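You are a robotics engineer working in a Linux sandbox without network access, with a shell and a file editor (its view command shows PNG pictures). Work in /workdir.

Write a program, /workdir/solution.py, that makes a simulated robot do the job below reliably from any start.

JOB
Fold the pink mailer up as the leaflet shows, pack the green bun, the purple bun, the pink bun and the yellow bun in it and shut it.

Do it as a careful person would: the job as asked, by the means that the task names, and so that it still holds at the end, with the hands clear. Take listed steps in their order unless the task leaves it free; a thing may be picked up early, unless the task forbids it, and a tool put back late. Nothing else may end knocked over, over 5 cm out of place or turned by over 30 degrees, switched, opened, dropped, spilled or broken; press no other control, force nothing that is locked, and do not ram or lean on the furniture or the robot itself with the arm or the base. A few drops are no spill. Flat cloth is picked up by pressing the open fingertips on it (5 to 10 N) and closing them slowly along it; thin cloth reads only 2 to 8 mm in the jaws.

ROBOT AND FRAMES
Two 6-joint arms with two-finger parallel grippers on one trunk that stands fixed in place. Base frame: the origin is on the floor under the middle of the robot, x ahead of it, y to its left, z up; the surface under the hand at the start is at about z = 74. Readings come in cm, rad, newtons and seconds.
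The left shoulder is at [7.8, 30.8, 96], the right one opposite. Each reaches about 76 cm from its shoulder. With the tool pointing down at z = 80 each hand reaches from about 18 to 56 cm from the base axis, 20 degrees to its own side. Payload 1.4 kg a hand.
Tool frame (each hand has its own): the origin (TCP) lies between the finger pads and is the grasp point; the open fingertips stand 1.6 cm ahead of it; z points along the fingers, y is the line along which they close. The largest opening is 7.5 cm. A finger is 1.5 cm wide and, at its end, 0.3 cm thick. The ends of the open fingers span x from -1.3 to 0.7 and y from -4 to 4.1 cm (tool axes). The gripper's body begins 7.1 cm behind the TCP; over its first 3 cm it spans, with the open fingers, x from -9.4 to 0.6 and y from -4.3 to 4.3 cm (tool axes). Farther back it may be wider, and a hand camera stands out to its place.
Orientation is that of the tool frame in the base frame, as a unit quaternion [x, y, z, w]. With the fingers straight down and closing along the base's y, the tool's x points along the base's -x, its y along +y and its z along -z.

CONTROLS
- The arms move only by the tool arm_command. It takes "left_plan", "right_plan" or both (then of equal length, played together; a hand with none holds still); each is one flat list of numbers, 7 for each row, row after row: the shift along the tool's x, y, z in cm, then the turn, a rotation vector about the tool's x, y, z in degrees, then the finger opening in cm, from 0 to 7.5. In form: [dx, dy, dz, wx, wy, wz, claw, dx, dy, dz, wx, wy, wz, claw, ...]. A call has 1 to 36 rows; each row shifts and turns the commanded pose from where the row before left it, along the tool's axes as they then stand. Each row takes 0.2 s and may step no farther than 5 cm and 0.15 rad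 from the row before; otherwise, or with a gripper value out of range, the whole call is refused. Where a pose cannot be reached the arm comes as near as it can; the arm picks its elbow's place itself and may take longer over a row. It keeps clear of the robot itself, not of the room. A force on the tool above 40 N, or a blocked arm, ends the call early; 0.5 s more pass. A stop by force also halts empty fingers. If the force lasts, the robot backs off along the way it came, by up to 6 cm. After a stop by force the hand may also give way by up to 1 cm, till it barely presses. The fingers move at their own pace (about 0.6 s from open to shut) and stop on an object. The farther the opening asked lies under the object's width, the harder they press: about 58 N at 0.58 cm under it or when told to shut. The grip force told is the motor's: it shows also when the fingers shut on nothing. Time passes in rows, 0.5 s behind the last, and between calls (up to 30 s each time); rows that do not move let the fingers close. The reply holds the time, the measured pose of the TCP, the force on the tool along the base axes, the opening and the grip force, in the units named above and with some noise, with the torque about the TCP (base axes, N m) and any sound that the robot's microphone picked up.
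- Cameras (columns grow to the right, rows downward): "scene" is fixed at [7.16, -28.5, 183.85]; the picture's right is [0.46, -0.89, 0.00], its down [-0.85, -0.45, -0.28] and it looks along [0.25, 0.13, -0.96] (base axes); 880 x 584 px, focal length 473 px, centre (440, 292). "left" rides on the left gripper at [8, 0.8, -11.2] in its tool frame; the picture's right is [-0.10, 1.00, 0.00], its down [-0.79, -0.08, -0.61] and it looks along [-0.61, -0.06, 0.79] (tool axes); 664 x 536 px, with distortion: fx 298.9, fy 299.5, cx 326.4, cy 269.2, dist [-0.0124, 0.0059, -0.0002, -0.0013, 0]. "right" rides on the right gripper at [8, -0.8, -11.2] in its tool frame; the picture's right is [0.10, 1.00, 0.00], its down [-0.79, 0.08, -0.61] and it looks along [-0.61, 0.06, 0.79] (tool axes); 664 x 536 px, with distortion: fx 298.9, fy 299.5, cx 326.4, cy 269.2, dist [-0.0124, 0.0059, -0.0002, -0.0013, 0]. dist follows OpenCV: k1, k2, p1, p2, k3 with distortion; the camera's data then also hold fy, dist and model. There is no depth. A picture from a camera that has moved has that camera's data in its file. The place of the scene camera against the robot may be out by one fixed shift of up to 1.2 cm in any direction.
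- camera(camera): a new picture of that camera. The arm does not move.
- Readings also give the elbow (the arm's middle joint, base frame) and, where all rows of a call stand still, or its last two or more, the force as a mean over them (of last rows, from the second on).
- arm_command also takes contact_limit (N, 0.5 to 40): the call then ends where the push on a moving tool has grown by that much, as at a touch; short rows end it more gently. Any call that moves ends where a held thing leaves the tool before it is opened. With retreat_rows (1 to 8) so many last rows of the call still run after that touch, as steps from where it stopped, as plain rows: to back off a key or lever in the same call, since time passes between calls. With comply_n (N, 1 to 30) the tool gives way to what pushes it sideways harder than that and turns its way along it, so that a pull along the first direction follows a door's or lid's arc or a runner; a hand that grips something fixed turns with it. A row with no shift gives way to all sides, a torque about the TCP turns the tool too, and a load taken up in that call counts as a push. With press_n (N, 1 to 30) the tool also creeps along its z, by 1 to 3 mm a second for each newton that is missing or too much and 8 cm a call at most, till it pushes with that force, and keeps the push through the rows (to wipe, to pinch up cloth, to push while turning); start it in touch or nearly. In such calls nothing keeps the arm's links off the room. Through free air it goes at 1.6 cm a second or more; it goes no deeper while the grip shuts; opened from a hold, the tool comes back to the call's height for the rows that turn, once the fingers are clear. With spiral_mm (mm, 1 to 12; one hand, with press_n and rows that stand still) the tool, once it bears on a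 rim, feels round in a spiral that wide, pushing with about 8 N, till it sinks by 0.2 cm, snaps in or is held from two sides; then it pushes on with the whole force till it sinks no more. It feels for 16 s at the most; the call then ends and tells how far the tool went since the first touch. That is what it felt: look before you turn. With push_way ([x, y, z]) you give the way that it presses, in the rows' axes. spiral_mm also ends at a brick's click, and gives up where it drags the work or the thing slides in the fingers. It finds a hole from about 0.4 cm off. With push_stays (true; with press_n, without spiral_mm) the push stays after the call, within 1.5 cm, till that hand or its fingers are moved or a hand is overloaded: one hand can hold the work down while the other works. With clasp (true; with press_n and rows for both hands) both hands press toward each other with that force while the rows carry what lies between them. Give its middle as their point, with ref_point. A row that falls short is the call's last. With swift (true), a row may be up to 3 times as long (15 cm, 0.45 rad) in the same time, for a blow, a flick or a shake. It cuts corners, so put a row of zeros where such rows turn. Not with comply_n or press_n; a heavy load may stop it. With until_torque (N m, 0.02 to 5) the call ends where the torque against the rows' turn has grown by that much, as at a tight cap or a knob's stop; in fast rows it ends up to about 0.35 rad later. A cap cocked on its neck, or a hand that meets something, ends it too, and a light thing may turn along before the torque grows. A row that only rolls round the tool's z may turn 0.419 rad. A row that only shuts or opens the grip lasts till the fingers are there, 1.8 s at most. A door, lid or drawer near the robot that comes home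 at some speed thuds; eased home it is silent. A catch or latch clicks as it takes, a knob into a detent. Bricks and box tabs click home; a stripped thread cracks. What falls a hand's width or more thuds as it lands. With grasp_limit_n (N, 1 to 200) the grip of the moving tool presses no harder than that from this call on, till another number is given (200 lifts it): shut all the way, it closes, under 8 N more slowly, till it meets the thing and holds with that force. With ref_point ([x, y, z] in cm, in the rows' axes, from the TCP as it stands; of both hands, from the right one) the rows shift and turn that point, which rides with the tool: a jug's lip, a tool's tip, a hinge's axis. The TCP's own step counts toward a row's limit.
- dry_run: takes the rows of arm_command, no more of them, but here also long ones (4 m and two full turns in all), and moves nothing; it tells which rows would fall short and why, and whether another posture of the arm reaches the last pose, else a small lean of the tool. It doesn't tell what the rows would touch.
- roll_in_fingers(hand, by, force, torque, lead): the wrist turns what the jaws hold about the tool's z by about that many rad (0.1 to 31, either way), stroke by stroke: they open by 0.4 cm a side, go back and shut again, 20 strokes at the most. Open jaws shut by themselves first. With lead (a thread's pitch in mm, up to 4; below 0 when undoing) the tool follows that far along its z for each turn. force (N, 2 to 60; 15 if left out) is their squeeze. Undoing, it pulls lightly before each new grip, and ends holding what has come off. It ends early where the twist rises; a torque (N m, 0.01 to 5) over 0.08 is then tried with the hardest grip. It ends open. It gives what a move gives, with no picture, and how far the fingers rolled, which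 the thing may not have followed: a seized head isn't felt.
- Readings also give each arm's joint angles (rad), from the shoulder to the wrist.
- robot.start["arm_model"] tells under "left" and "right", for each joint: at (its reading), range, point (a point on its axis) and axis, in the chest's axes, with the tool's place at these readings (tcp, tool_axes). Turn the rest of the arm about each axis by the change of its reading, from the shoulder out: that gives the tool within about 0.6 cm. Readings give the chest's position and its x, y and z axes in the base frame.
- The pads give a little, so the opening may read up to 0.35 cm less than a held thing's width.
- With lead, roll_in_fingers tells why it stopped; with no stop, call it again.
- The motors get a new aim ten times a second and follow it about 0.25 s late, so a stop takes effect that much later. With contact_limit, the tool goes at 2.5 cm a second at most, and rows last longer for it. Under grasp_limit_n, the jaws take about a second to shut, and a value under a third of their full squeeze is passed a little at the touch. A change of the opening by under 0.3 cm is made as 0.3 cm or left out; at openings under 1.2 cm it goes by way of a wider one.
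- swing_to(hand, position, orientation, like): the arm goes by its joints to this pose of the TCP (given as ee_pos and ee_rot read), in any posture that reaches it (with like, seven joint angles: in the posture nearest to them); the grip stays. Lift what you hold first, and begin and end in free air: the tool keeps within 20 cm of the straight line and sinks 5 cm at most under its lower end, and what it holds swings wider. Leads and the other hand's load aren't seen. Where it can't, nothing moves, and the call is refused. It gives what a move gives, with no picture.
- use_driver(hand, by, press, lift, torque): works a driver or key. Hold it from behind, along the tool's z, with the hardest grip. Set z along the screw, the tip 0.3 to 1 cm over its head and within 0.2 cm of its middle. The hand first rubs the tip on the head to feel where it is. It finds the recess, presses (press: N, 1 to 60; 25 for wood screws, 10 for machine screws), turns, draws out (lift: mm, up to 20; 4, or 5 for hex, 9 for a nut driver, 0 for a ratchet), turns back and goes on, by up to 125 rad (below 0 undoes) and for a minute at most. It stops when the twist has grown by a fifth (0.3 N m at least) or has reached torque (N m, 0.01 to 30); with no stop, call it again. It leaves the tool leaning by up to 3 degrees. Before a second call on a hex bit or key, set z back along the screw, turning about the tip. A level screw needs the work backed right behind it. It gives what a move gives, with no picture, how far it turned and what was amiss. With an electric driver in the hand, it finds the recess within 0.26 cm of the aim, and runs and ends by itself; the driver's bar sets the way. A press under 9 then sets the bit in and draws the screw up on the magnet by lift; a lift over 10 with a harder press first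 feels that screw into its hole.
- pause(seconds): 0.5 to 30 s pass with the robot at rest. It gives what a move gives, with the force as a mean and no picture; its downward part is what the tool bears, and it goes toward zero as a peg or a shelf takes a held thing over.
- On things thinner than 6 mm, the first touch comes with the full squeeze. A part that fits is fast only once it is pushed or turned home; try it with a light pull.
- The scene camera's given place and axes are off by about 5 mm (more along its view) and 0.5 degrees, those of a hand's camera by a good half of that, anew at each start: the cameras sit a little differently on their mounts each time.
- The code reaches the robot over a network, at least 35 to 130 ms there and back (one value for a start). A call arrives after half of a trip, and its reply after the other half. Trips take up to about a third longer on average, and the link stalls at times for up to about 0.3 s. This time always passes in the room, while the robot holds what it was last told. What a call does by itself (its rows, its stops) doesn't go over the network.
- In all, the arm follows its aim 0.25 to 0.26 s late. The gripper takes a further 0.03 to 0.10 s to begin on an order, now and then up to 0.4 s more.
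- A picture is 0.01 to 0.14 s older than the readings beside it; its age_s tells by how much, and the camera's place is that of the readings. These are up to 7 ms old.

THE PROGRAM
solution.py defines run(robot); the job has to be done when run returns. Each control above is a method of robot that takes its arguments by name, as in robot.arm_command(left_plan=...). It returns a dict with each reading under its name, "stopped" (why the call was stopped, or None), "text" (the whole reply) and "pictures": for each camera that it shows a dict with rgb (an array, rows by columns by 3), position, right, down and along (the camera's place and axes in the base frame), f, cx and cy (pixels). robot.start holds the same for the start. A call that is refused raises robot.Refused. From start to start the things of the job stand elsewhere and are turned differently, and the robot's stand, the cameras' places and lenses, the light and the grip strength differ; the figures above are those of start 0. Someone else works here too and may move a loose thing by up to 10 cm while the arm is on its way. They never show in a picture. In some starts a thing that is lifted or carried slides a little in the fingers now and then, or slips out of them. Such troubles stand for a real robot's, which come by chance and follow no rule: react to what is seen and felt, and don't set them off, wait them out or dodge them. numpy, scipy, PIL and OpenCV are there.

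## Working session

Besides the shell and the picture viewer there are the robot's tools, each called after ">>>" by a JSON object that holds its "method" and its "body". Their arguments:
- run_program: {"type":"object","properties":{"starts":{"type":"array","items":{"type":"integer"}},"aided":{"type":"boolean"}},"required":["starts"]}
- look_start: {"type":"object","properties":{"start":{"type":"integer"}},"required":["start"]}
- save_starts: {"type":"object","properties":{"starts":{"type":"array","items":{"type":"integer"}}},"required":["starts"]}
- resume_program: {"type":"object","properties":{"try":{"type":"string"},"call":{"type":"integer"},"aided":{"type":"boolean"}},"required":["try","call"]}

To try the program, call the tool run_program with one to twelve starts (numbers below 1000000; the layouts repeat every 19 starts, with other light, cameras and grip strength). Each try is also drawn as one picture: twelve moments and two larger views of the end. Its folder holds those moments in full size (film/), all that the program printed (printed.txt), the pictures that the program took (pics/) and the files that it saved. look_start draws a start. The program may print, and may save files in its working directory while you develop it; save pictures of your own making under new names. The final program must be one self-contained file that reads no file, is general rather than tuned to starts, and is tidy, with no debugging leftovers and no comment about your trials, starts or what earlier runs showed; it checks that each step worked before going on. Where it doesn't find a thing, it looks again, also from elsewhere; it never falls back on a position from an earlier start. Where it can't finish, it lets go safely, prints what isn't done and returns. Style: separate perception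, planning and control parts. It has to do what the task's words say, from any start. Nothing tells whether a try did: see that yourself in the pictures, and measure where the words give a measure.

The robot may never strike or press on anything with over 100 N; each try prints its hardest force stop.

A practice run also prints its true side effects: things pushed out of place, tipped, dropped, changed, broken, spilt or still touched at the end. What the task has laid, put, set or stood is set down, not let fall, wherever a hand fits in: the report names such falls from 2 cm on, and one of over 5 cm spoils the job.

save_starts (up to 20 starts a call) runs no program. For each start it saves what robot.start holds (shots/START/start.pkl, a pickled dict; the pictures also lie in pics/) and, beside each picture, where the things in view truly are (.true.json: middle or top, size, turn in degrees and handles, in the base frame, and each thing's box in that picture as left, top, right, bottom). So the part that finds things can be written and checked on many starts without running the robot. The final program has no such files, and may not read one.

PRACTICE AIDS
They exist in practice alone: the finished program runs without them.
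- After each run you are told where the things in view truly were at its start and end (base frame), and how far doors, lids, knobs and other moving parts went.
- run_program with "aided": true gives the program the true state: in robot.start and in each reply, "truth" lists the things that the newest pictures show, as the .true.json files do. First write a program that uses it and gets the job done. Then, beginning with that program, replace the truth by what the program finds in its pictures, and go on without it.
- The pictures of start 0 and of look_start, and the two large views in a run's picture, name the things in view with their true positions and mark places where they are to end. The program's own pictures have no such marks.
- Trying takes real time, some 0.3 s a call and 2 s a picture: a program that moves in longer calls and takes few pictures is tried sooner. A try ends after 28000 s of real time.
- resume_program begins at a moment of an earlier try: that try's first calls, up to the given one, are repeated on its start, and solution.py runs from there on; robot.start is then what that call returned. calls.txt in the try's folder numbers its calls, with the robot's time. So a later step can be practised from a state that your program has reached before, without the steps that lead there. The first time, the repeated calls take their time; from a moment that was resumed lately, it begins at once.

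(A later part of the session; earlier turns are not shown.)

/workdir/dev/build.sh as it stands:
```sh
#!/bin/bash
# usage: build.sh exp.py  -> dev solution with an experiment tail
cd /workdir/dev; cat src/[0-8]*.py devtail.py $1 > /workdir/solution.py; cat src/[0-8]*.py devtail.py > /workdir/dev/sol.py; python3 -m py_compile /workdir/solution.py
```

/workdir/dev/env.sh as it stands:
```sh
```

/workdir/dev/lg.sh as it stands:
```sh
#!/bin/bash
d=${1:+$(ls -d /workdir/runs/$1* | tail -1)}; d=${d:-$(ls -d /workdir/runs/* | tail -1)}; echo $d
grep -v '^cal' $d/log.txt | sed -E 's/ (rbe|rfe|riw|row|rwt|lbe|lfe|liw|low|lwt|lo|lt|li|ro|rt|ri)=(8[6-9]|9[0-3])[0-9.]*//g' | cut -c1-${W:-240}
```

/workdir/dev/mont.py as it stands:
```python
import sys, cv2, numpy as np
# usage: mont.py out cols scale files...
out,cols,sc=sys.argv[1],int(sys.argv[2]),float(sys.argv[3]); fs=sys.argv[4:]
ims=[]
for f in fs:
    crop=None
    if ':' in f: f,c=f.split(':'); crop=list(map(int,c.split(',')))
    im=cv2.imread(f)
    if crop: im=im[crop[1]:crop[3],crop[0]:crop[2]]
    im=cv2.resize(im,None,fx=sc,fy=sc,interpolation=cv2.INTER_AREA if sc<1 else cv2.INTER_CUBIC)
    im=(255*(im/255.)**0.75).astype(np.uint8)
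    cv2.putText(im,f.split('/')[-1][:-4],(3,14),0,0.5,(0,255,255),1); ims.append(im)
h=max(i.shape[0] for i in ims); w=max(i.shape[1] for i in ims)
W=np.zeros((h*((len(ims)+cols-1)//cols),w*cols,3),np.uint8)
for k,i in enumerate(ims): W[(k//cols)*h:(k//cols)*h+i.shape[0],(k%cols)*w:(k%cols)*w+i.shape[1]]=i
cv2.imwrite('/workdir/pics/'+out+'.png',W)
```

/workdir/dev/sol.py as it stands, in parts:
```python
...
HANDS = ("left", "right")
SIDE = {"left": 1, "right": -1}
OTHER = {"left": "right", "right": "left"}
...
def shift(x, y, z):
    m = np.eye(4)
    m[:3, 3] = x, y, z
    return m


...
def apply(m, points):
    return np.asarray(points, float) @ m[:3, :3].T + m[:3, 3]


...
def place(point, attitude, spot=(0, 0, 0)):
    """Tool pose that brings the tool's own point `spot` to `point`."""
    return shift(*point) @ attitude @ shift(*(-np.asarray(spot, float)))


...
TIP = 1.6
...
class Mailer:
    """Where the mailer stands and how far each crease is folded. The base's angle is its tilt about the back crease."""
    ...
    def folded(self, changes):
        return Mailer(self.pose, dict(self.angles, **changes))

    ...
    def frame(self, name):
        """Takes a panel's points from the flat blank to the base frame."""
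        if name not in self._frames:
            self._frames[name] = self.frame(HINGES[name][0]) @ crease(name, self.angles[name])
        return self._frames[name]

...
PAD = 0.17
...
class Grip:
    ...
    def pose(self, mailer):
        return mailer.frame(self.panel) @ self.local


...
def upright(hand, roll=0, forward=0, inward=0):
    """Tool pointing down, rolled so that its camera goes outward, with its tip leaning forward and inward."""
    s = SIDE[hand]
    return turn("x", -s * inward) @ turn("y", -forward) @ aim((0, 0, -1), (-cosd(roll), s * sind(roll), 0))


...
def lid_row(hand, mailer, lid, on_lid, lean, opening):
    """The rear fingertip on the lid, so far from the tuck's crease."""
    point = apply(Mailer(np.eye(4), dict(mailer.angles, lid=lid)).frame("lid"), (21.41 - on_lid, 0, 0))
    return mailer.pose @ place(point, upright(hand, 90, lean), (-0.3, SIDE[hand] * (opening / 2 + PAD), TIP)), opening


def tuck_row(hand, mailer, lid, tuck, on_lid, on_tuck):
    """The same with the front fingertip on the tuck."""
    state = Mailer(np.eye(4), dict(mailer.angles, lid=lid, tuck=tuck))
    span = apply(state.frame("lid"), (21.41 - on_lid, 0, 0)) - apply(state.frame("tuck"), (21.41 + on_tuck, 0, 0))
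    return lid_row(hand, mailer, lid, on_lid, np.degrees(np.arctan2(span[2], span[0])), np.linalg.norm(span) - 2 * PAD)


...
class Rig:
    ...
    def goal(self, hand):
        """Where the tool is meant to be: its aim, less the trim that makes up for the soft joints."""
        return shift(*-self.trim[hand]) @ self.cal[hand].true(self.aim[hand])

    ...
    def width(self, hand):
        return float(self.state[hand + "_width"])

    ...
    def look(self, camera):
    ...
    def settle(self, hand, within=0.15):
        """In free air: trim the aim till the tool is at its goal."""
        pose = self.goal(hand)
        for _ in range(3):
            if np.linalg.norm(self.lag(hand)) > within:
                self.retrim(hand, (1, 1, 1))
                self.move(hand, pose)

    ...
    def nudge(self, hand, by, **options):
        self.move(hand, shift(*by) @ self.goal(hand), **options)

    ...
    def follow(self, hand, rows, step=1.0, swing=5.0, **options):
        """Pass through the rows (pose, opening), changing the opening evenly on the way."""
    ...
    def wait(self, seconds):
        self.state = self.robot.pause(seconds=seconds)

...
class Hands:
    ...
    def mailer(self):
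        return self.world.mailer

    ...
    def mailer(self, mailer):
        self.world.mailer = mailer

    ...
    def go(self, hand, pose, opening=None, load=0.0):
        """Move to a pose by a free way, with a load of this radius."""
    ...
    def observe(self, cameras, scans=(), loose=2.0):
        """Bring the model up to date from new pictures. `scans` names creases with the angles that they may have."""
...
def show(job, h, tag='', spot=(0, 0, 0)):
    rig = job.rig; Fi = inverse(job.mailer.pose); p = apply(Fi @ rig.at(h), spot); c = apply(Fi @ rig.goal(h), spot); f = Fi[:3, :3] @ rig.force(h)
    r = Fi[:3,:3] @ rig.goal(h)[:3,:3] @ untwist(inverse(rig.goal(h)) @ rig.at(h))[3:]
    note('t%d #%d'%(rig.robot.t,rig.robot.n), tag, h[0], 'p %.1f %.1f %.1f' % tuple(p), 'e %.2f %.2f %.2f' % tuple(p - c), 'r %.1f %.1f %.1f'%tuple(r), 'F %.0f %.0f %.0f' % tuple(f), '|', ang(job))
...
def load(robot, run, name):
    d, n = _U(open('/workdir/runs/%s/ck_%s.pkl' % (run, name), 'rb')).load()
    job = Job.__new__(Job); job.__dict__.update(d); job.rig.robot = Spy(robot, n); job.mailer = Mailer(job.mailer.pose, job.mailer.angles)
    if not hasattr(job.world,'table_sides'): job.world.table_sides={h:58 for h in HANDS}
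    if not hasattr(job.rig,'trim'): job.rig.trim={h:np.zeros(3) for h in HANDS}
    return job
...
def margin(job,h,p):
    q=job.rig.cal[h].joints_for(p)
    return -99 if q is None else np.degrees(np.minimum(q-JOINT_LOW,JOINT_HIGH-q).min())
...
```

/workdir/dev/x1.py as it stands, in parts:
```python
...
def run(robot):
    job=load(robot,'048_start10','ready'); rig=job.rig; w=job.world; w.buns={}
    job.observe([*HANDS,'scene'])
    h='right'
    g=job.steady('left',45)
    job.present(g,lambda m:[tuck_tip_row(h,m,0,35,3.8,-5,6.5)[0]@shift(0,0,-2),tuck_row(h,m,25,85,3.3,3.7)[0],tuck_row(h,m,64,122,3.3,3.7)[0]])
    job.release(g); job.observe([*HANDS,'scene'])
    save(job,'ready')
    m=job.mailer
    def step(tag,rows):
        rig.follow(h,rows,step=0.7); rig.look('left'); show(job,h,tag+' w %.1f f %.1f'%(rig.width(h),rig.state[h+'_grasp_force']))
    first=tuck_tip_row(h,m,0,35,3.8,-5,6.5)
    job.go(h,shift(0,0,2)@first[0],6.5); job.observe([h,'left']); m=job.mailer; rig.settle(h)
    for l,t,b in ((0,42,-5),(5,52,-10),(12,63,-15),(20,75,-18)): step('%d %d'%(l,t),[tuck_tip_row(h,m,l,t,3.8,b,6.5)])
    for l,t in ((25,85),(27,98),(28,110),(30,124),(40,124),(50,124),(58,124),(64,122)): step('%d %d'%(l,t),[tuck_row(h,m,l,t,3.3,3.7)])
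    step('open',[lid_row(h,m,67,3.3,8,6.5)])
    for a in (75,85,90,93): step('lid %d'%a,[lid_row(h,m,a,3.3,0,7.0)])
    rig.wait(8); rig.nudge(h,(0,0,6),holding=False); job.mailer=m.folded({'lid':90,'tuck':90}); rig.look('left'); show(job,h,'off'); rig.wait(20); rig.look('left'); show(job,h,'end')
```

```bash
W=200 /workdir/dev/lg.sh
```

```text
/workdir/runs/055_start10
t612 #358 see lrs 31.82 -8.00 16.9 moved [-0.03 -0.   -0.02] share 0.62/772 f=90 b=89 t=45 lw=87 rw=80 | (33.3 -8.3 17) llw=85.8 rlw=80.1 tf=45.5
no way left 30.66 {'table': np.float64(6.643560222040051), 'stand': np.float64(0.26762016123984855), 'hand': np.float64(0.5754264445085822), 'arm': 6.0756123925797265, 'other arm': 15.8914697182154} {
Traceback (most recent call last):
  File "solution.py", line 2027, in run
    try: f(robot)
         ~^^^^^^^
  File "solution.py", line 2070, in run
    g=job.steady('left',45)
  File "solution.py", line 1803, in steady
    self.take(grip, 2.6, 4.5)
    ~~~~~~~~~^^^^^^^^^^^^^^^^
  File "solution.py", line 1655, in take
    self.go(hand, grip.pose(held()) @ shift(0, 0, -back), opening)
    ~~~~~~~^^^^^^^^^^^^^^^^^^^^^^^^^^^^^^^^^^^^^^^^^^^^^^^^^^^^^^^
  File "solution.py", line 1588, in go
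    raise Setback("no free way for the %s hand" % hand)
solmod.Setback: no free way for the left hand
```

```bash
cd /workdir/dev; . env.sh; sed -i "s/h='right'/h='left'/; s/job.steady('left',45)/job.steady('right',45)/; s/rig.look('left')/rig.look(OTHER[h])/g; s/job.observe(\[h,'left'\])/job.observe([*HANDS])/" x1.py; ./build.sh x1.py
```

```text
(no output)
```

>>> {"method": "resume_program", "body": {"try": "048_start10", "call": 355, "aided": true}}

```text
start 10: the program ran to its end; ended at 632 s after 17 calls; force stops 0; side effects: none; picture: runs/056_start10/film.png
truly, at the start (base frame, cm): pink mailer middle [41.0, 1.7, 74.1], turned -106.0 degrees; green bun middle [75.7, 27.8, 76.0], turned 62.0 degrees; pink mailer inside top [41.4, 1.6, 74.3], turned -106.0 degrees; purple bun middle [49.6, 37.4, 76.0], turned -148.0 degrees; pink bun middle [64.3, -37.5, 76.0], turned -14.0 degrees; yellow bun middle [57.8, -24.8, 76.0], turned -115.0 degrees; pink mailer right front ear middle [29.1, -10.2, 74.1], turned to -0.0 degrees (shut 90.0, open 0.0); pink mailer right outer wall middle [36.6, -13.7, 74.1], turned to -0.0 degrees (shut 90.0, open 0.0); pink mailer right wall top middle [35.6, -17.0, 74.1], turned to -0.0 degrees (shut 90.0, open 0.0); pink mailer right inner wall middle [34.7, -20.3, 74.1], turned to -0.0 degrees (shut 90.0, open 0.0); pink mailer front wall middle [33.1, 4.0, 74.1], turned to 0.0 degrees (shut 90.0, open 0.0); pink mailer left front ear middle [37.3, 18.1, 74.1], turned to -0.0 degrees (shut 90.0, open 0.0); pink mailer right back ear middle [44.8, -14.7, 74.1], turned to 0.0 degrees (shut 90.0, open 0.0); pink mailer left outer wall middle [45.5, 17.1, 74.1], turned to -0.0 degrees (shut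 90.0, open 0.0); pink mailer back wall middle [49.0, -0.6, 74.1], turned to -0.0 degrees (shut 90.0, open 0.0); pink mailer left wall top middle [46.4, 20.4, 74.1], turned to -0.0 degrees (shut 90.0, open 0.0)
truly, at the end (base frame, cm): pink mailer middle [32.8, 11.7, 74.1], turned -76.0 degrees; green bun middle [75.7, 27.8, 76.0], turned 62.0 degrees; pink mailer inside top [33.2, 11.8, 74.3], turned -76.0 degrees; purple bun middle [49.6, 37.4, 76.0], turned -148.0 degrees; pink bun middle [64.3, -37.5, 76.0], turned -14.0 degrees; yellow bun middle [57.8, -24.8, 76.0], turned -115.0 degrees; pink mailer tuck flap middle [36.0, 12.5, 92.4], turned to 45.4 degrees (shut 90.0, open 0.0); pink mailer left lid wing middle [32.7, 23.9, 85.4], turned to 85.8 degrees (shut 90.0, open 0.0); pink mailer lid middle [37.9, 13.0, 85.4], turned to -0.4 degrees (shut 90.0, open 0.0); pink mailer front wall middle [27.8, 10.4, 77.3], turned to 89.3 degrees (shut 90.0, open 0.0); pink mailer left wall top middle [29.7, 23.8, 80.5], turned to 90.4 degrees (shut 90.0, open 0.0); pink mailer right lid wing middle [38.7, 0.7, 85.5], turned to 80.1 degrees (shut 90.0, open 0.0); pink mailer right wall top middle [35.9, -0.4, 80.5], turned to 89.4 degrees (shut 90.0, open 0.0); pink mailer left inner wall middle [29.8, 23.5, 77.4], turned to 88.9 degrees (shut 90.0, open 0.0); pink mailer left outer wall middle [29.6, 24.1, 77.3], turned to 89.6 degrees (shut 90.0, open 0.0); pink mailer right outer wall middle [36.0, -0.8, 77.3], turned to 89.6 degrees (shut 90.0, open 0.0)
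truly, parts that move: pink mailer right front ear turns from 90 (shut) to 0 (open) degrees: -0 at the start, -0 to 89.4 on the way, 89.4 at the end; pink mailer right outer wall turns from 90 (shut) to 0 (open) degrees: -0 at the start, -0 to 89.6 on the way, 89.6 at the end; pink mailer right wall top turns from 90 (shut) to 0 (open) degrees: -0 at the start, -0 to 89.4 on the way, 89.4 at the end; pink mailer right inner wall turns from 90 (shut) to 0 (open) degrees: -0 at the start, -0 to 89.9 on the way, 89.9 at the end; pink mailer front wall turns from 90 (shut) to 0 (open) degrees: 0 at the start, 0 to 89.3 on the way, 89.3 at the end; pink mailer left front ear turns from 90 (shut) to 0 (open) degrees: -0 at the start, -0 to 89.4 on the way, 89.4 at the end; pink mailer right back ear turns from 90 (shut) to 0 (open) degrees: 0 at the start, 0 to 0 on the way, 0 at the end; pink mailer left outer wall turns from 90 (shut) to 0 (open) degrees: -0 at the start, -0 to 89.6 on the way, 89.6 at the end
```

```bash
W=200 /workdir/dev/lg.sh
```

```text
/workdir/runs/056_start10
t612 #358 see lrs 31.83 -7.99 17.0 moved [-0.01  0.   -0.01] share 0.62/762 f=90 b=89 t=45 lw=87 rw=79 | (33.3 -8.3 17) llw=85.8 rlw=80.1 tf=45.5
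t616 #360 see r 31.72 -8.27 17.3 moved [-0.18 -0.24  0.29] share 0.47/114 f=88 b=88 t=46 lw=87 rw=83 | (33.3 -8.3 17) bw=89.9 fw=89.1 llw=85.8 rlw=80.1 tf=45.5
t620 #363 pinch 0.24 r p -5.4 -7.6 5.0 e -0.12 0.03 -0.03 r -0.6 0.7 0.3 F -1 -0 0 | (33.0 -8.4 17) bw=89.9 fw=89.1 rlw=80.1 tf=45.4
t621 #364 led w 0.24 r p -5.4 -7.6 5.0 e -0.10 -0.01 -0.04 r -0.5 0.9 0.2 F 1 -1 1 | (33.0 -8.4 17) bw=89.9 fw=89.1 rlw=80.1 tf=45.4
stand [31.72 -8.27 17.25] [31.72 11.73 14.25] -0.70
t625 #365 led w 0.24 r p -5.7 -7.6 5.0 e -0.39 0.01 -0.16 r -0.5 0.8 0.3 F -1 -3 5 | (32.8 11.4 14) bw=89.9 fw=89.2 rlw=80.1 tf=45.4
t626 #366 led w 0.24 r p -5.6 -7.4 4.9 e -0.26 0.25 0.32 r 0.5 0.9 0.5 F -2 -6 13 | (32.8 11.7 14) bw=89.9 fw=89.3 rlw=80.1 tf=45.4
t627 #367 led w 0.24 r p -5.6 -7.3 5.0 e -0.26 0.29 -0.01 r 0.5 0.7 0.4 F 1 -1 2 | (32.8 11.7 14) bw=89.9 fw=89.3 rlw=80.1 tf=45.4
best pose right 0 1.50
t631 #372 see lrs 31.33 11.98 14.3 moved [-0.32  0.34  0.09] share 0.66/738 f=90 b=90 t=46 lw=86 rw=80 | (32.8 11.7 14) fw=89.3 llw=85.8 rlw=80.1 tf=45.4
== checkpoint ready call 372 t 631.30 (32.8 11.7 14) fw=89.3 llw=85.8 rlw=80.1 tf=45.4
no way left -4.68 {'table': np.float64(17.573493029519085), 'stand': np.float64(11.44566337480396), 'hand': np.float64(1.5826244238288698), 'arm': 16.72702660144407, 'other arm': 10.543948454348936} {
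Traceback (most recent call last):
  File "solution.py", line 2027, in run
    try: f(robot)
         ~^^^^^^^
  File "solution.py", line 2078, in run
    job.go(h,shift(0,0,2)@first[0],6.5); job.observe([*HANDS]); m=job.mailer; rig.settle(h)
    ~~~~~~^^^^^^^^^^^^^^^^^^^^^^^^^^^^^
  File "solution.py", line 1588, in go
    raise Setback("no free way for the %s hand" % hand)
solmod.Setback: no free way for the left hand
```

```bash
cd /workdir/dev; . env.sh; cat > x1.py <<'EOF'
def tuck_tip_row(hand,mailer,lid,tuck,on_tuck,lean,opening):
    p=apply(Mailer(np.eye(4),dict(mailer.angles,lid=lid,tuck=tuck)).frame('tuck'),(21.41+on_tuck,0,0))
    return mailer.pose@place(p,upright(hand,90,lean),(-0.3,-SIDE[hand]*(opening/2+PAD),TIP)),opening
@guarded
def run(robot):
    job=load(robot,'056_start10','ready'); rig=job.rig; w=job.world; w.buns={}
    h='left'
    m=job.mailer
    def step(tag,rows):
        rig.follow(h,rows,step=0.7); rig.look(OTHER[h]); show(job,h,tag+' w %.1f f %.1f j %.0f'%(rig.width(h),rig.state[h+'_grasp_force'],margin(job,h,rig.goal(h))))
    first=tuck_tip_row(h,m,0,35,3.8,12,6.5)
    job.go(h,shift(0,0,1.5)@first[0],6.5); job.observe([*HANDS]); m=job.mailer; rig.settle(h)
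    for l,t,b in ((0,42,10),(5,52,6),(14,63,0),(24,75,-4)): step('%d %d'%(l,t),[tuck_tip_row(h,m,l,t,3.8,b,6.5)])
    for l,t in ((32,86),(32,98),(32,110),(32,124),(40,124),(50,124),(58,124),(64,122)): step('%d %d'%(l,t),[tuck_row(h,m,l,t,3.1,3.7)])
    step('open',[lid_row(h,m,67,3.1,8,6.5)])
    for a in (75,85,90,93): step('lid %d'%a,[lid_row(h,m,a,3.1,0,7.0)])
    rig.wait(8); rig.nudge(h,(0,0,6),holding=False); job.mailer=m.folded({'lid':90,'tuck':90}); rig.look(OTHER[h]); show(job,h,'off'); rig.wait(20); rig.look(OTHER[h]); show(job,h,'end')
EOF
./build.sh x1.py
```

```text
(no output)
```

>>> {"method": "resume_program", "body": {"try": "056_start10", "call": 372, "aided": true}}

```text
start 10: the program ran to its end; ended at 691 s after 44 calls; force stops 0; side effects: none; picture: runs/057_start10/film.png
truly, at the start (base frame, cm): pink mailer middle [41.0, 1.7, 74.1], turned -106.0 degrees; green bun middle [75.7, 27.8, 76.0], turned 62.0 degrees; pink mailer inside top [41.4, 1.6, 74.3], turned -106.0 degrees; purple bun middle [49.6, 37.4, 76.0], turned -148.0 degrees; pink bun middle [64.3, -37.5, 76.0], turned -14.0 degrees; yellow bun middle [57.8, -24.8, 76.0], turned -115.0 degrees; pink mailer right front ear middle [29.1, -10.2, 74.1], turned to -0.0 degrees (shut 90.0, open 0.0); pink mailer right outer wall middle [36.6, -13.7, 74.1], turned to -0.0 degrees (shut 90.0, open 0.0); pink mailer right wall top middle [35.6, -17.0, 74.1], turned to -0.0 degrees (shut 90.0, open 0.0); pink mailer right inner wall middle [34.7, -20.3, 74.1], turned to -0.0 degrees (shut 90.0, open 0.0); pink mailer front wall middle [33.1, 4.0, 74.1], turned to 0.0 degrees (shut 90.0, open 0.0); pink mailer left front ear middle [37.3, 18.1, 74.1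], turned to -0.0 degrees (shut 90.0, open 0.0); pink mailer right back ear middle [44.8, -14.7, 74.1], turned to 0.0 degrees (shut 90.0, open 0.0); pink mailer left outer wall middle [45.5, 17.1, 74.1], turned to -0.0 degrees (shut 90.0, open 0.0); pink mailer back wall middle [49.0, -0.6, 74.1], turned to -0.0 degrees (shut 90.0, open 0.0); pink mailer left wall top middle [46.4, 20.4, 74.1], turned to -0.0 degrees (shut 90.0, open 0.0)
truly, at the end (base frame, cm): pink mailer middle [27.3, 10.3, 74.1], turned -78.0 degrees; green bun middle [75.7, 27.8, 76.0], turned 62.0 degrees; pink mailer inside top [27.7, 10.4, 74.3], turned -78.0 degrees; purple bun middle [49.6, 37.4, 76.0], turned -148.0 degrees; pink bun middle [64.3, -37.5, 76.0], turned -14.0 degrees; yellow bun middle [57.8, -24.8, 76.0], turned -115.0 degrees; pink mailer tuck flap middle [27.7, 10.4, 89.8], turned to 88.4 degrees (shut 90.0, open 0.0); pink mailer lid middle [31.3, 11.2, 85.4], turned to 10.1 degrees (shut 90.0, open 0.0); pink mailer back wall middle [32.3, 11.4, 77.3], turned to 90.6 degrees (shut 90.0, open 0.0); pink mailer left lid wing middle [26.6, 22.3, 84.9], turned to 85.7 degrees (shut 90.0, open 0.0); pink mailer right lid wing middle [31.8, -1.1, 84.9], turned to 79.1 degrees (shut 90.0, open 0.0); pink mailer front wall middle [22.2, 9.2, 77.3], turned to 89.5 degrees (shut 90.0, open 0.0); pink mailer left wall top middle [24.6, 22.6, 80.5], turned to 90.4 degrees (shut 90.0, open 0.0); pink mailer right wall top middle [30.0, -1.9, 80.4], turned to 94.8 degrees (shut 90.0, open 0.0); pink mailer left inner wall middle [24.7, 22.2, 77.4], turned to 89.0 degrees (shut 90.0, open 0.0); pink mailer right inner wall middle [29.9, -1.5, 77.3], turned to 84.5 degrees (shut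 90.0, open 0.0)
truly, parts that move: pink mailer right front ear turns from 90 (shut) to 0 (open) degrees: -0 at the start, -0 to 89.4 on the way, 89.4 at the end; pink mailer right outer wall turns from 90 (shut) to 0 (open) degrees: -0 at the start, -0 to 89.6 on the way, 89.6 at the end; pink mailer right wall top turns from 90 (shut) to 0 (open) degrees: -0 at the start, -0 to 95.7 on the way, 94.8 at the end; pink mailer right inner wall turns from 90 (shut) to 0 (open) degrees: -0 at the start, -0 to 89.9 on the way, 84.5 at the end; pink mailer front wall turns from 90 (shut) to 0 (open) degrees: 0 at the start, 0 to 89.5 on the way, 89.5 at the end; pink mailer left front ear turns from 90 (shut) to 0 (open) degrees: -0 at the start, -0 to -0 on the way, -0 at the end; pink mailer right back ear turns from 90 (shut) to 0 (open) degrees: 0 at the start, 0 to 0 on the way, 0 at the end; pink mailer left outer wall turns from 90 (shut) to 0 (open) degrees: -0 at the start, -0 to 89.6 on the way, 89.6 at the end
```

```bash
W=200 /workdir/dev/lg.sh
```

```text
/workdir/runs/057_start10
t633 #375 see lr 31.30 11.95 14.4 moved [-0.03 -0.02  0.07] share 0.57/354 f=90 b=89 t=49 lw=85 rw=80 | (32.8 11.7 14) bw=89.9 fw=89.3 llw=85.8 rlw=80.1 tf=45.4
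t635 #377 0 42 w 6.5 f 0.0 j 16 l p 6.3 0.4 21.6 e -0.01 0.10 0.06 r -0.8 0.1 -0.1 F -0 1 0 | (32.8 11.7 14) bw=89.9 fw=89.3 llw=85.8 rlw=80.1 tf=45.4
t636 #379 5 52 w 6.5 f 0.1 j 15 l p 5.2 0.3 20.8 e 0.34 0.04 0.18 r -0.7 -0.5 -0.5 F 0 0 0 | (32.8 11.7 14) bw=90.4 fw=89.3 llw=85.8 l=3.5 rlw=80.1 tf=47.7
t638 #381 14 63 w 6.5 f 0.0 j 14 l p 3.2 0.3 19.1 e 0.29 0.01 0.28 r -0.9 -0.2 -0.5 F 2 -2 2 | (32.8 11.7 14) bw=91.2 fw=89.4 llw=85.8 l=10.7 rlw=80.1 tf=60.2
t639 #383 24 75 w 6.5 f 0.0 j 16 l p 1.3 0.3 16.9 e 0.06 0.05 0.26 r -1.1 0.3 -0.4 F -0 0 6 | (32.8 11.7 14) bw=91.2 fw=89.4 llw=85.8 l=22.1 rlw=80.1 tf=71.6
t641 #385 32 86 w 4.7 f 6.8 j 14 l p 0.0 0.4 15.0 e 0.30 0.07 0.45 r -0.2 -1.0 -0.3 F 2 -1 9 | (32.8 11.7 14) bw=91.2 fw=89.4 llw=85.8 l=23.9 rlw=80.0 rwt=95.1 tf=94.8
  !! call 386 ['stopped in row 2 (left hand): the held thing left the tool; the commanded pose is now the measured one']
t644 #388 32 98 w 4.4 f 3.6 j 22 l p -0.2 0.4 15.2 e 0.09 0.15 0.95 r 0.1 -0.1 -0.2 F -1 1 2 | (32.5 11.6 14 tilt2) bw=91.2 fw=89.4 llw=85.8 l=19.7 rlw=79.8 rwt=94.9 tf=105.2
  !! call 389 ['stopped in row 2 (left hand): the held thing left the tool; the commanded pose is now the measured one']
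t646 #391 32 110 w 3.8 f 1.3 j 29 l p -0.6 0.5 15.0 e -0.34 0.15 1.07 r 0.4 1.0 -0.0 F -1 -1 6 | (31.6 11.4 14) bw=91.2 fw=89.4 llw=85.8 l=20.2 rlw=79.8 rwt=94.9 tf=112.4
t647 #393 32 124 w 3.0 f 1.2 j 37 l p -0.4 0.5 14.7 e -0.26 0.21 1.04 r 0.5 1.0 -0.2 F -1 -2 6 | (31.6 11.4 14) bw=91.2 fw=89.4 llw=85.8 l=20.4 rlw=79.8 rwt=94.9 tf=128.7
t648 #395 40 124 w 3.1 f 1.9 j 45 l p -0.7 0.5 14.0 e 0.33 0.22 1.13 r 0.8 -1.0 -0.0 F -1 -1 6 | (31.6 11.4 14) bw=91.2 fw=89.4 llw=85.8 l=21.9 rlw=79.8 rwt=94.8 tf=136.4
t650 #397 50 124 w 3.1 f 3.6 j 51 l p -1.0 0.4 13.3 e 1.07 0.14 1.69 r 0.8 -3.3 0.2 F 0 0 8 | (31.6 11.4 14) bw=91.2 fw=89.4 llw=85.8 l=23.9 rlw=79.7 rwt=94.9 tf=145.9
t651 #399 58 124 w 3.1 f 7.0 j 46 l p -1.0 0.5 13.2 e 1.75 0.22 2.64 r 1.3 -6.8 0.8 F 4 1 12 | (31.6 11.4 14 tilt1) bw=91.2 fw=89.4 llw=85.8 l=24.3 rlw=79.5 rwt=95.5 tf=156.0
t652 #401 64 122 w 3.2 f 8.6 j 44 l p -1.0 0.6 13.2 e 2.13 0.28 3.44 r 1.4 -9.1 1.2 F 5 2 14 | (31.6 11.4 14 tilt2) bw=91.2 fw=89.4 llw=85.8 l=24.4 rlw=79.3 rwt=95.7 tf=161.9
t654 #403 open w 6.5 f 0.2 j 42 l p -4.0 0.4 11.6 e 0.55 0.09 1.07 r -0.1 -1.4 0.2 F -1 1 1 | (28.2 10.6 10 tilt2) bw=91.2 fw=89.5 llw=85.8 l=11.2 riw=84.4 rlw=79.1 rwt=94.9 tf=87.7
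t656 #405 lid 75 w 7.1 f 0.1 j 37 l p -4.3 0.2 11.1 e 0.63 -0.06 0.99 r 0.1 -1.5 -0.2 F -0 2 1 | (27.7 10.5 10 tilt1) bw=91.2 fw=89.5 llw=85.8 l=9.5 riw=84.5 rlw=79.1 rwt=94.9 tf=88.3
t658 #407 lid 85 w 6.8 f 0.2 j 40 l p -4.4 0.2 10.0 e 0.76 -0.11 1.04 r -0.2 -1.6 -0.4 F -0 -2 5 | (27.2 10.4 12) bw=91.1 fw=89.5 llw=85.8 l=9.4 riw=84.5 rlw=79.1 rwt=94.8 tf=89.9
t659 #409 lid 90 w 7.1 f 0.0 j 41 l p -4.1 0.2 9.8 e 1.13 -0.06 1.43 r 0.1 -2.7 -0.2 F -2 1 16 | (27.3 10.4 12 tilt5) bw=91.0 fw=89.5 llw=85.7 l=15.5 riw=84.5 rlw=79.1 rwt=94.8 tf=90.0
t660 #411 lid 93 w 7.1 f 0.7 j 42 l p -4.0 0.2 9.7 e 1.25 -0.08 1.70 r 0.4 -3.4 -0.5 F 0 3 21 | (27.3 10.4 12 tilt7) bw=90.9 fw=89.5 llw=85.7 l=18.9 riw=84.5 rlw=79.1 rwt=94.8 tf=90.2
t670 #414 off l p -4.8 0.1 14.7 e 0.49 -0.15 0.75 r 0.4 -0.6 -0.1 F 0 -0 -1 | (27.3 10.3 12) bw=90.6 fw=89.5 llw=85.7 l=10.1 riw=84.5 rlw=79.1 rwt=94.8 tf=88.4
t691 #416 end l p -4.7 0.1 14.8 e 0.51 -0.22 0.81 r 0.2 -0.6 -0.1 F 0 -0 -0 | (27.3 10.3 12) bw=90.6 fw=89.5 llw=85.7 l=10.1 riw=84.5 rlw=79.1 rwt=94.8 tf=88.4
```

```bash
cd /workdir/dev; . env.sh; P=../runs/057_start10/pics; ls $P | grep png | tr '\n' ' '; F=($(ls $P/*right.png)); python3 mont.py m 3 0.9 ${F[4]} ${F[5]} ${F[8]} ${F[11]} ${F[14]} ${F[-1]}
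```

```text
441_scene.png 443_left.png 444_right.png 446_right.png 448_right.png 450_right.png 452_right.png 454_right.png 457_right.png 460_right.png 462_right.png 464_right.png 466_right.png 468_right.png 470_right.png 472_right.png 474_right.png 476_right.png 478_right.png 480_right.png 484_right.png 486_right.png 
```

View /workdir/pics/m.png

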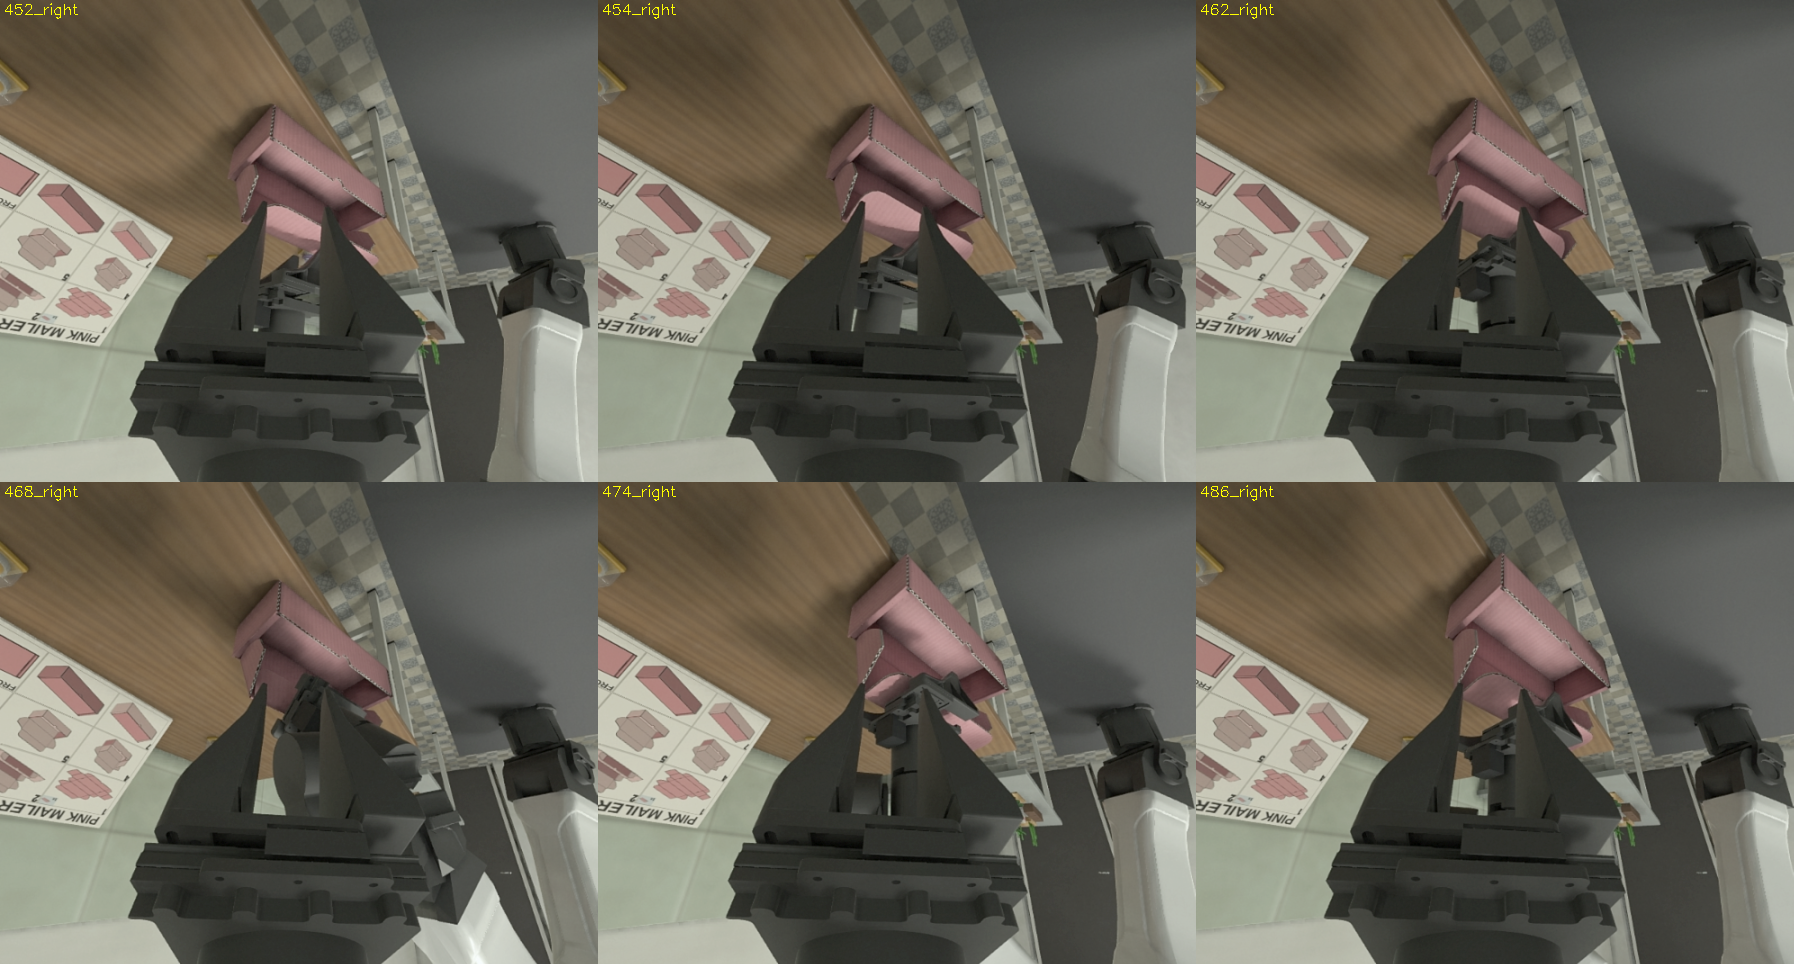

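```bash
cd /workdir; sed -n '/^@guarded/,$p' runs/048_start10/solution.py; W=200 dev/lg.sh 048 | head -36;  W=200 dev/lg.sh 045 | tail -8
```

```text
@guarded
def run(robot):
    job=load(robot,'047_start10','wing1'); rig=job.rig
    job.mailer=job.mailer.folded({'base':0})
    g=wall_grip('right'); t=tuck_grip('left')
    job.carry(g,(40,-10,-10),lambda m:min(job.world.held_score(t,[m,m.folded({'tuck':86})],4.0),job.world.reach_score('right',m,[g.pose(m)])))
    job.lead(g,[job.mailer],press=0.5)
    job.take(t); job.lead(t,[job.mailer.folded({'tuck':85})]); rig.look('scene'); show(job,'left','peak'); rig.wait(6)
    job.lead(t,[job.mailer.folded({'tuck':49})]); job.let_go('left'); job.stand_by('left')
    job.carry(g,(34,0,0),lambda m:job.world.reach_score('right',m,[g.pose(m)])); job.release(g)
    job.observe([*HANDS,'scene'],[('tuck',np.arange(30,70,3.0))])
    g=job.steady('left'); job.fold_flap(g,'wing',145); job.stand_by('right')
    job.carry(g,(34,0,0),lambda m:job.world.reach_score('left',m,[g.pose(m)])); job.release(g); job.observe([*HANDS,'scene']); save(job,'ready')
    h='right'; m=job.mailer
    def step(tag,rows):
        rig.follow(h,rows); rig.look('left'); show(job,h,tag+' w %.1f'%rig.width(h))
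    first=lid_row(h,m,-8,1.5,12,7.5)
    job.go(h,shift(0,0,5)@first[0],7.5); job.observe([h]); m=job.mailer
    step('behind',[lid_row(h,m,-8,1.5,12,7.5)])
    step('lid 30',[lid_row(h,m,a,1.5+a/100,12-a/5,7.5) for a in (5,18,30)])
    step('lid 55',[lid_row(h,m,a,1.5+a/100,12-a/5,7.5) for a in (42,55)])
    step('touch',[tuck_row(h,m,55,45,2.2,3.6)])
    for lid,tuck in ((53,70),(51,95),(50,116),(57,118),(64,116)): step('%d %d'%(lid,tuck),[tuck_row(h,m,lid,tuck,2.4,3.5)])
    step('open',[lid_row(h,m,66,2.4,15,5.5)])
    for a in (75,85,90,93): step('lid %d'%a,[lid_row(h,m,a,2.4,10,5.5)])
    rig.wait(8); rig.nudge(h,(0,0,6)); job.mailer=m.folded({'lid':90,'tuck':90}); job.stand_by(h); rig.wait(20); job.observe([*HANDS,'scene']); show(job,h,'end')
/workdir/runs/048_start10
stand [ 40 -10 -10] [ 40.  -2. -10.] 0.43
t537 #314 led w 0.20 r p -5.3 -9.8 4.8 e -0.23 -0.54 -0.36 r -0.1 0.2 0.0 F -1 0 -0 | (41.1 -2.4 -10) bw=89.4 fw=90.8 l=-1.0 rlw=11.7 tf=3.6
t538 #315 led w 0.20 r p -5.3 -9.8 4.6 e -0.21 -0.55 0.05 r -0.2 0.4 0.1 F -2 -3 14 | (41.1 -2.4 -10) bw=89.4 fw=90.9 l=-1.0 rlw=11.7 tf=3.6
t542 #317 see l 39.93 -2.37 -9.9 moved [-0.   -0.38  0.08] share 0.78/81 f=89 b=90 t=3 lw=86 rw=9 | (41.1 -2.4 -10) bw=89.4 fw=90.9 llw=86.0 rlw=11.7 tf=3.6
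t545 #319 pinch 0.20 l p 5.2 9.3 19.3 e 0.01 0.10 -1.07 r -0.9 -0.1 -0.3 F -1 -0 -0 | (41.1 -2.4 -10) bw=89.5 fw=91.0 llw=86.0 l=-0.9 rlw=11.7 tf=3.4
  !! call 320 ['the right forearm leant on something, up to 11 N']
t549 #320 led w 0.20 l p 1.4 9.2 16.4 e 0.02 0.02 -0.41 r -0.5 -0.7 -1.0 F -1 6 10 | (41.5 -2.4 -10) fw=89.9 llw=85.9 l=5.9 rlw=11.7 tf=79.1
t549 #321 peak l p 1.4 9.2 16.4 e 0.02 0.02 -0.41 r -0.5 -0.7 -1.0 F -1 6 10 | (41.5 -2.4 -10) fw=89.9 llw=85.9 l=5.9 rlw=11.7 tf=79.2
  !! call 323 ['the right forearm leant on something, up to 20 N']
t558 #323 led w 0.20 l p 2.5 9.4 18.2 e 0.15 0.17 -0.89 r 0.1 -2.7 -1.2 F -1 3 0 | (41.7 -2.4 -11 tilt1) bw=90.5 fw=89.4 llw=85.9 l=5.2 rlw=11.7 tf=47.1
  !! call 324 ['the right forearm leant on something, up to 19 N']
best pose left 0 1.50
stand [34  0  0] [ 33.   6. -18.] 1.50
t566 #326 led w 0.20 r p -5.3 -9.7 4.8 e -0.09 -0.44 -0.35 r -0.6 0.2 0.6 F 0 -2 0 | (34.2 5.6 -18) bw=90.5 fw=89.9 llw=85.9 l=1.6 rlw=11.6 tf=45.7
t566 #327 led w 0.20 r p -5.3 -9.7 4.7 e -0.15 -0.36 -0.31 r -0.5 0.2 0.6 F -0 -1 7 | (34.2 5.7 -18) bw=90.5 fw=89.9 llw=85.9 l=1.6 rlw=11.6 tf=45.7
best pose right 0 1.50
t572 #332 see lrs 32.72 5.96 -17.5 moved [-0.25 -0.12  0.48] share 0.62/765 f=92 b=90 t=48 lw=86 rw=12 | (34.2 5.7 -18) fw=89.9 llw=85.9 l=1.5 rlw=11.6 tf=45.6
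t576 #334 see l 32.85 5.95 -17.3 moved [0.13 0.03 0.18] share 0.58/109 f=89 b=89 l=3 t=48 lw=86 rw=11 | (34.2 5.7 -18) bw=90.5 fw=89.9 llw=85.9 l=1.5 rlw=11.6 tf=45.6
t579 #336 pinch 0.20 l p -5.0 9.2 4.1 e 0.23 -0.13 -0.94 r -1.0 -0.5 -0.6 F 0 0 0 | (34.4 5.5 -18 tilt3) bw=90.2 fw=86.3 llw=85.9 l=1.4 tf=68.7
t580 #337 led w 0.20 l p -5.2 9.1 4.1 e 0.16 -0.22 -0.98 r -1.0 -0.1 -0.7 F 2 -0 -0 | (34.2 5.4 -18 tilt2) bw=90.1 fw=86.3 llw=85.9 l=1.5 tf=68.7
stand [32.85 -5.95 17.34] [30.85  6.05 -6.66] 0.25
t583 #338 led w 0.20 l p -5.4 9.1 4.5 e -0.09 -0.20 -0.62 r -0.7 0.4 -0.6 F -0 1 -0 | (32.0 -6.6 5 tilt1) bw=90.2 fw=88.7 llw=85.9 l=1.5 tf=45.7
t584 #339 led w 0.20 l p -5.4 9.2 3.9 e -0.07 -0.13 -0.64 r -0.6 0.5 -0.6 F -1 1 1 | (32.0 -6.5 6 tilt1) bw=90.2 fw=88.8 llw=85.9 l=1.5 tf=45.7
t587 #341 see r 30.53 -6.35 5.7 moved [-0.36 -0.26 -0.99] share 0.47/124 f=88 b=91 t=46 lw=86 rw=10 | (32.0 -6.5 6 tilt1) bw=90.2 fw=88.8 llw=85.9 rlw=11.6
t592 #342 ear pushed r p 0.7 -9.8 12.1 e -0.48 -0.36 -0.50 r -0.3 1.0 0.5 F 1 -2 -0 | (32.1 -6.4 6 tilt1) fw=89.0 rlw=131.0
t593 #344 ear insisted r p 1.2 -9.3 12.6 e -0.53 -0.27 -0.49 r -0.3 0.6 0.5 F -1 -1 -0 | (32.1 -6.4 6 tilt1) fw=88.9 rlw=137.3 tf=45.5
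t601 #347 see r 30.56 -6.55 6.5 moved [ 0.02 -0.2   0.82] share 0.57/144 f=90 b=89 t=46 lw=86 rw=81 | (32.1 -6.4 6 tilt1) bw=89.9 fw=88.9 llw=85.9 rlw=80.2
best pose right 1 1.49
stand [34  0  0] [ 32.   8. -18.] 1.50
t606 #349 led w 0.20 l p -5.3 9.2 4.4 e -0.12 -0.05 -0.72 r -0.5 0.7 -0.7 F -1 -0 -0 | (33.3 -8.3 17 tilt1) bw=89.9 fw=88.9 llw=85.9 tf=45.5
t607 #350 led w 0.20 l p -5.3 9.3 4.4 e -0.09 -0.03 -0.67 r -0.5 0.7 -0.5 F 0 1 -1 | (33.3 -8.3 17 tilt1) bw=89.9 fw=88.9 llw=85.9 tf=45.5
best pose left 0 1.50
t612 #355 see lrs 31.84 -7.99 17.0 moved [-0.14  0.06 -1.03] share 0.62/765 f=90 b=89 t=45 lw=87 rw=79 | (33.3 -8.3 17) llw=85.8 rlw=80.1 tf=45.5
== checkpoint ready call 355 t 612.10 (33.3 -8.3 17) llw=85.8 rlw=80.1 tf=45.5
t615 #357 see r 31.78 -8.11 17.4 moved [-0.1 -0.1  0.4] share 0.63/108 f=89 b=88 t=48 lw=88 rw=79 | (33.3 -8.3 17) bw=89.9 fw=89.1 llw=85.8 rlw=80.1 tf=45.5
                          ~~~~~~~~^^^
  File "solution.py", line 1479, in take
    self.observe([hand, *cameras], scans)
    ~~~~~~~~~~~~^^^^^^^^^^^^^^^^^^^^^^^^^
  File "solution.py", line 1439, in observe
    raise Setback("the mailer was not made out")
solmod.Setback: the mailer was not made out
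```

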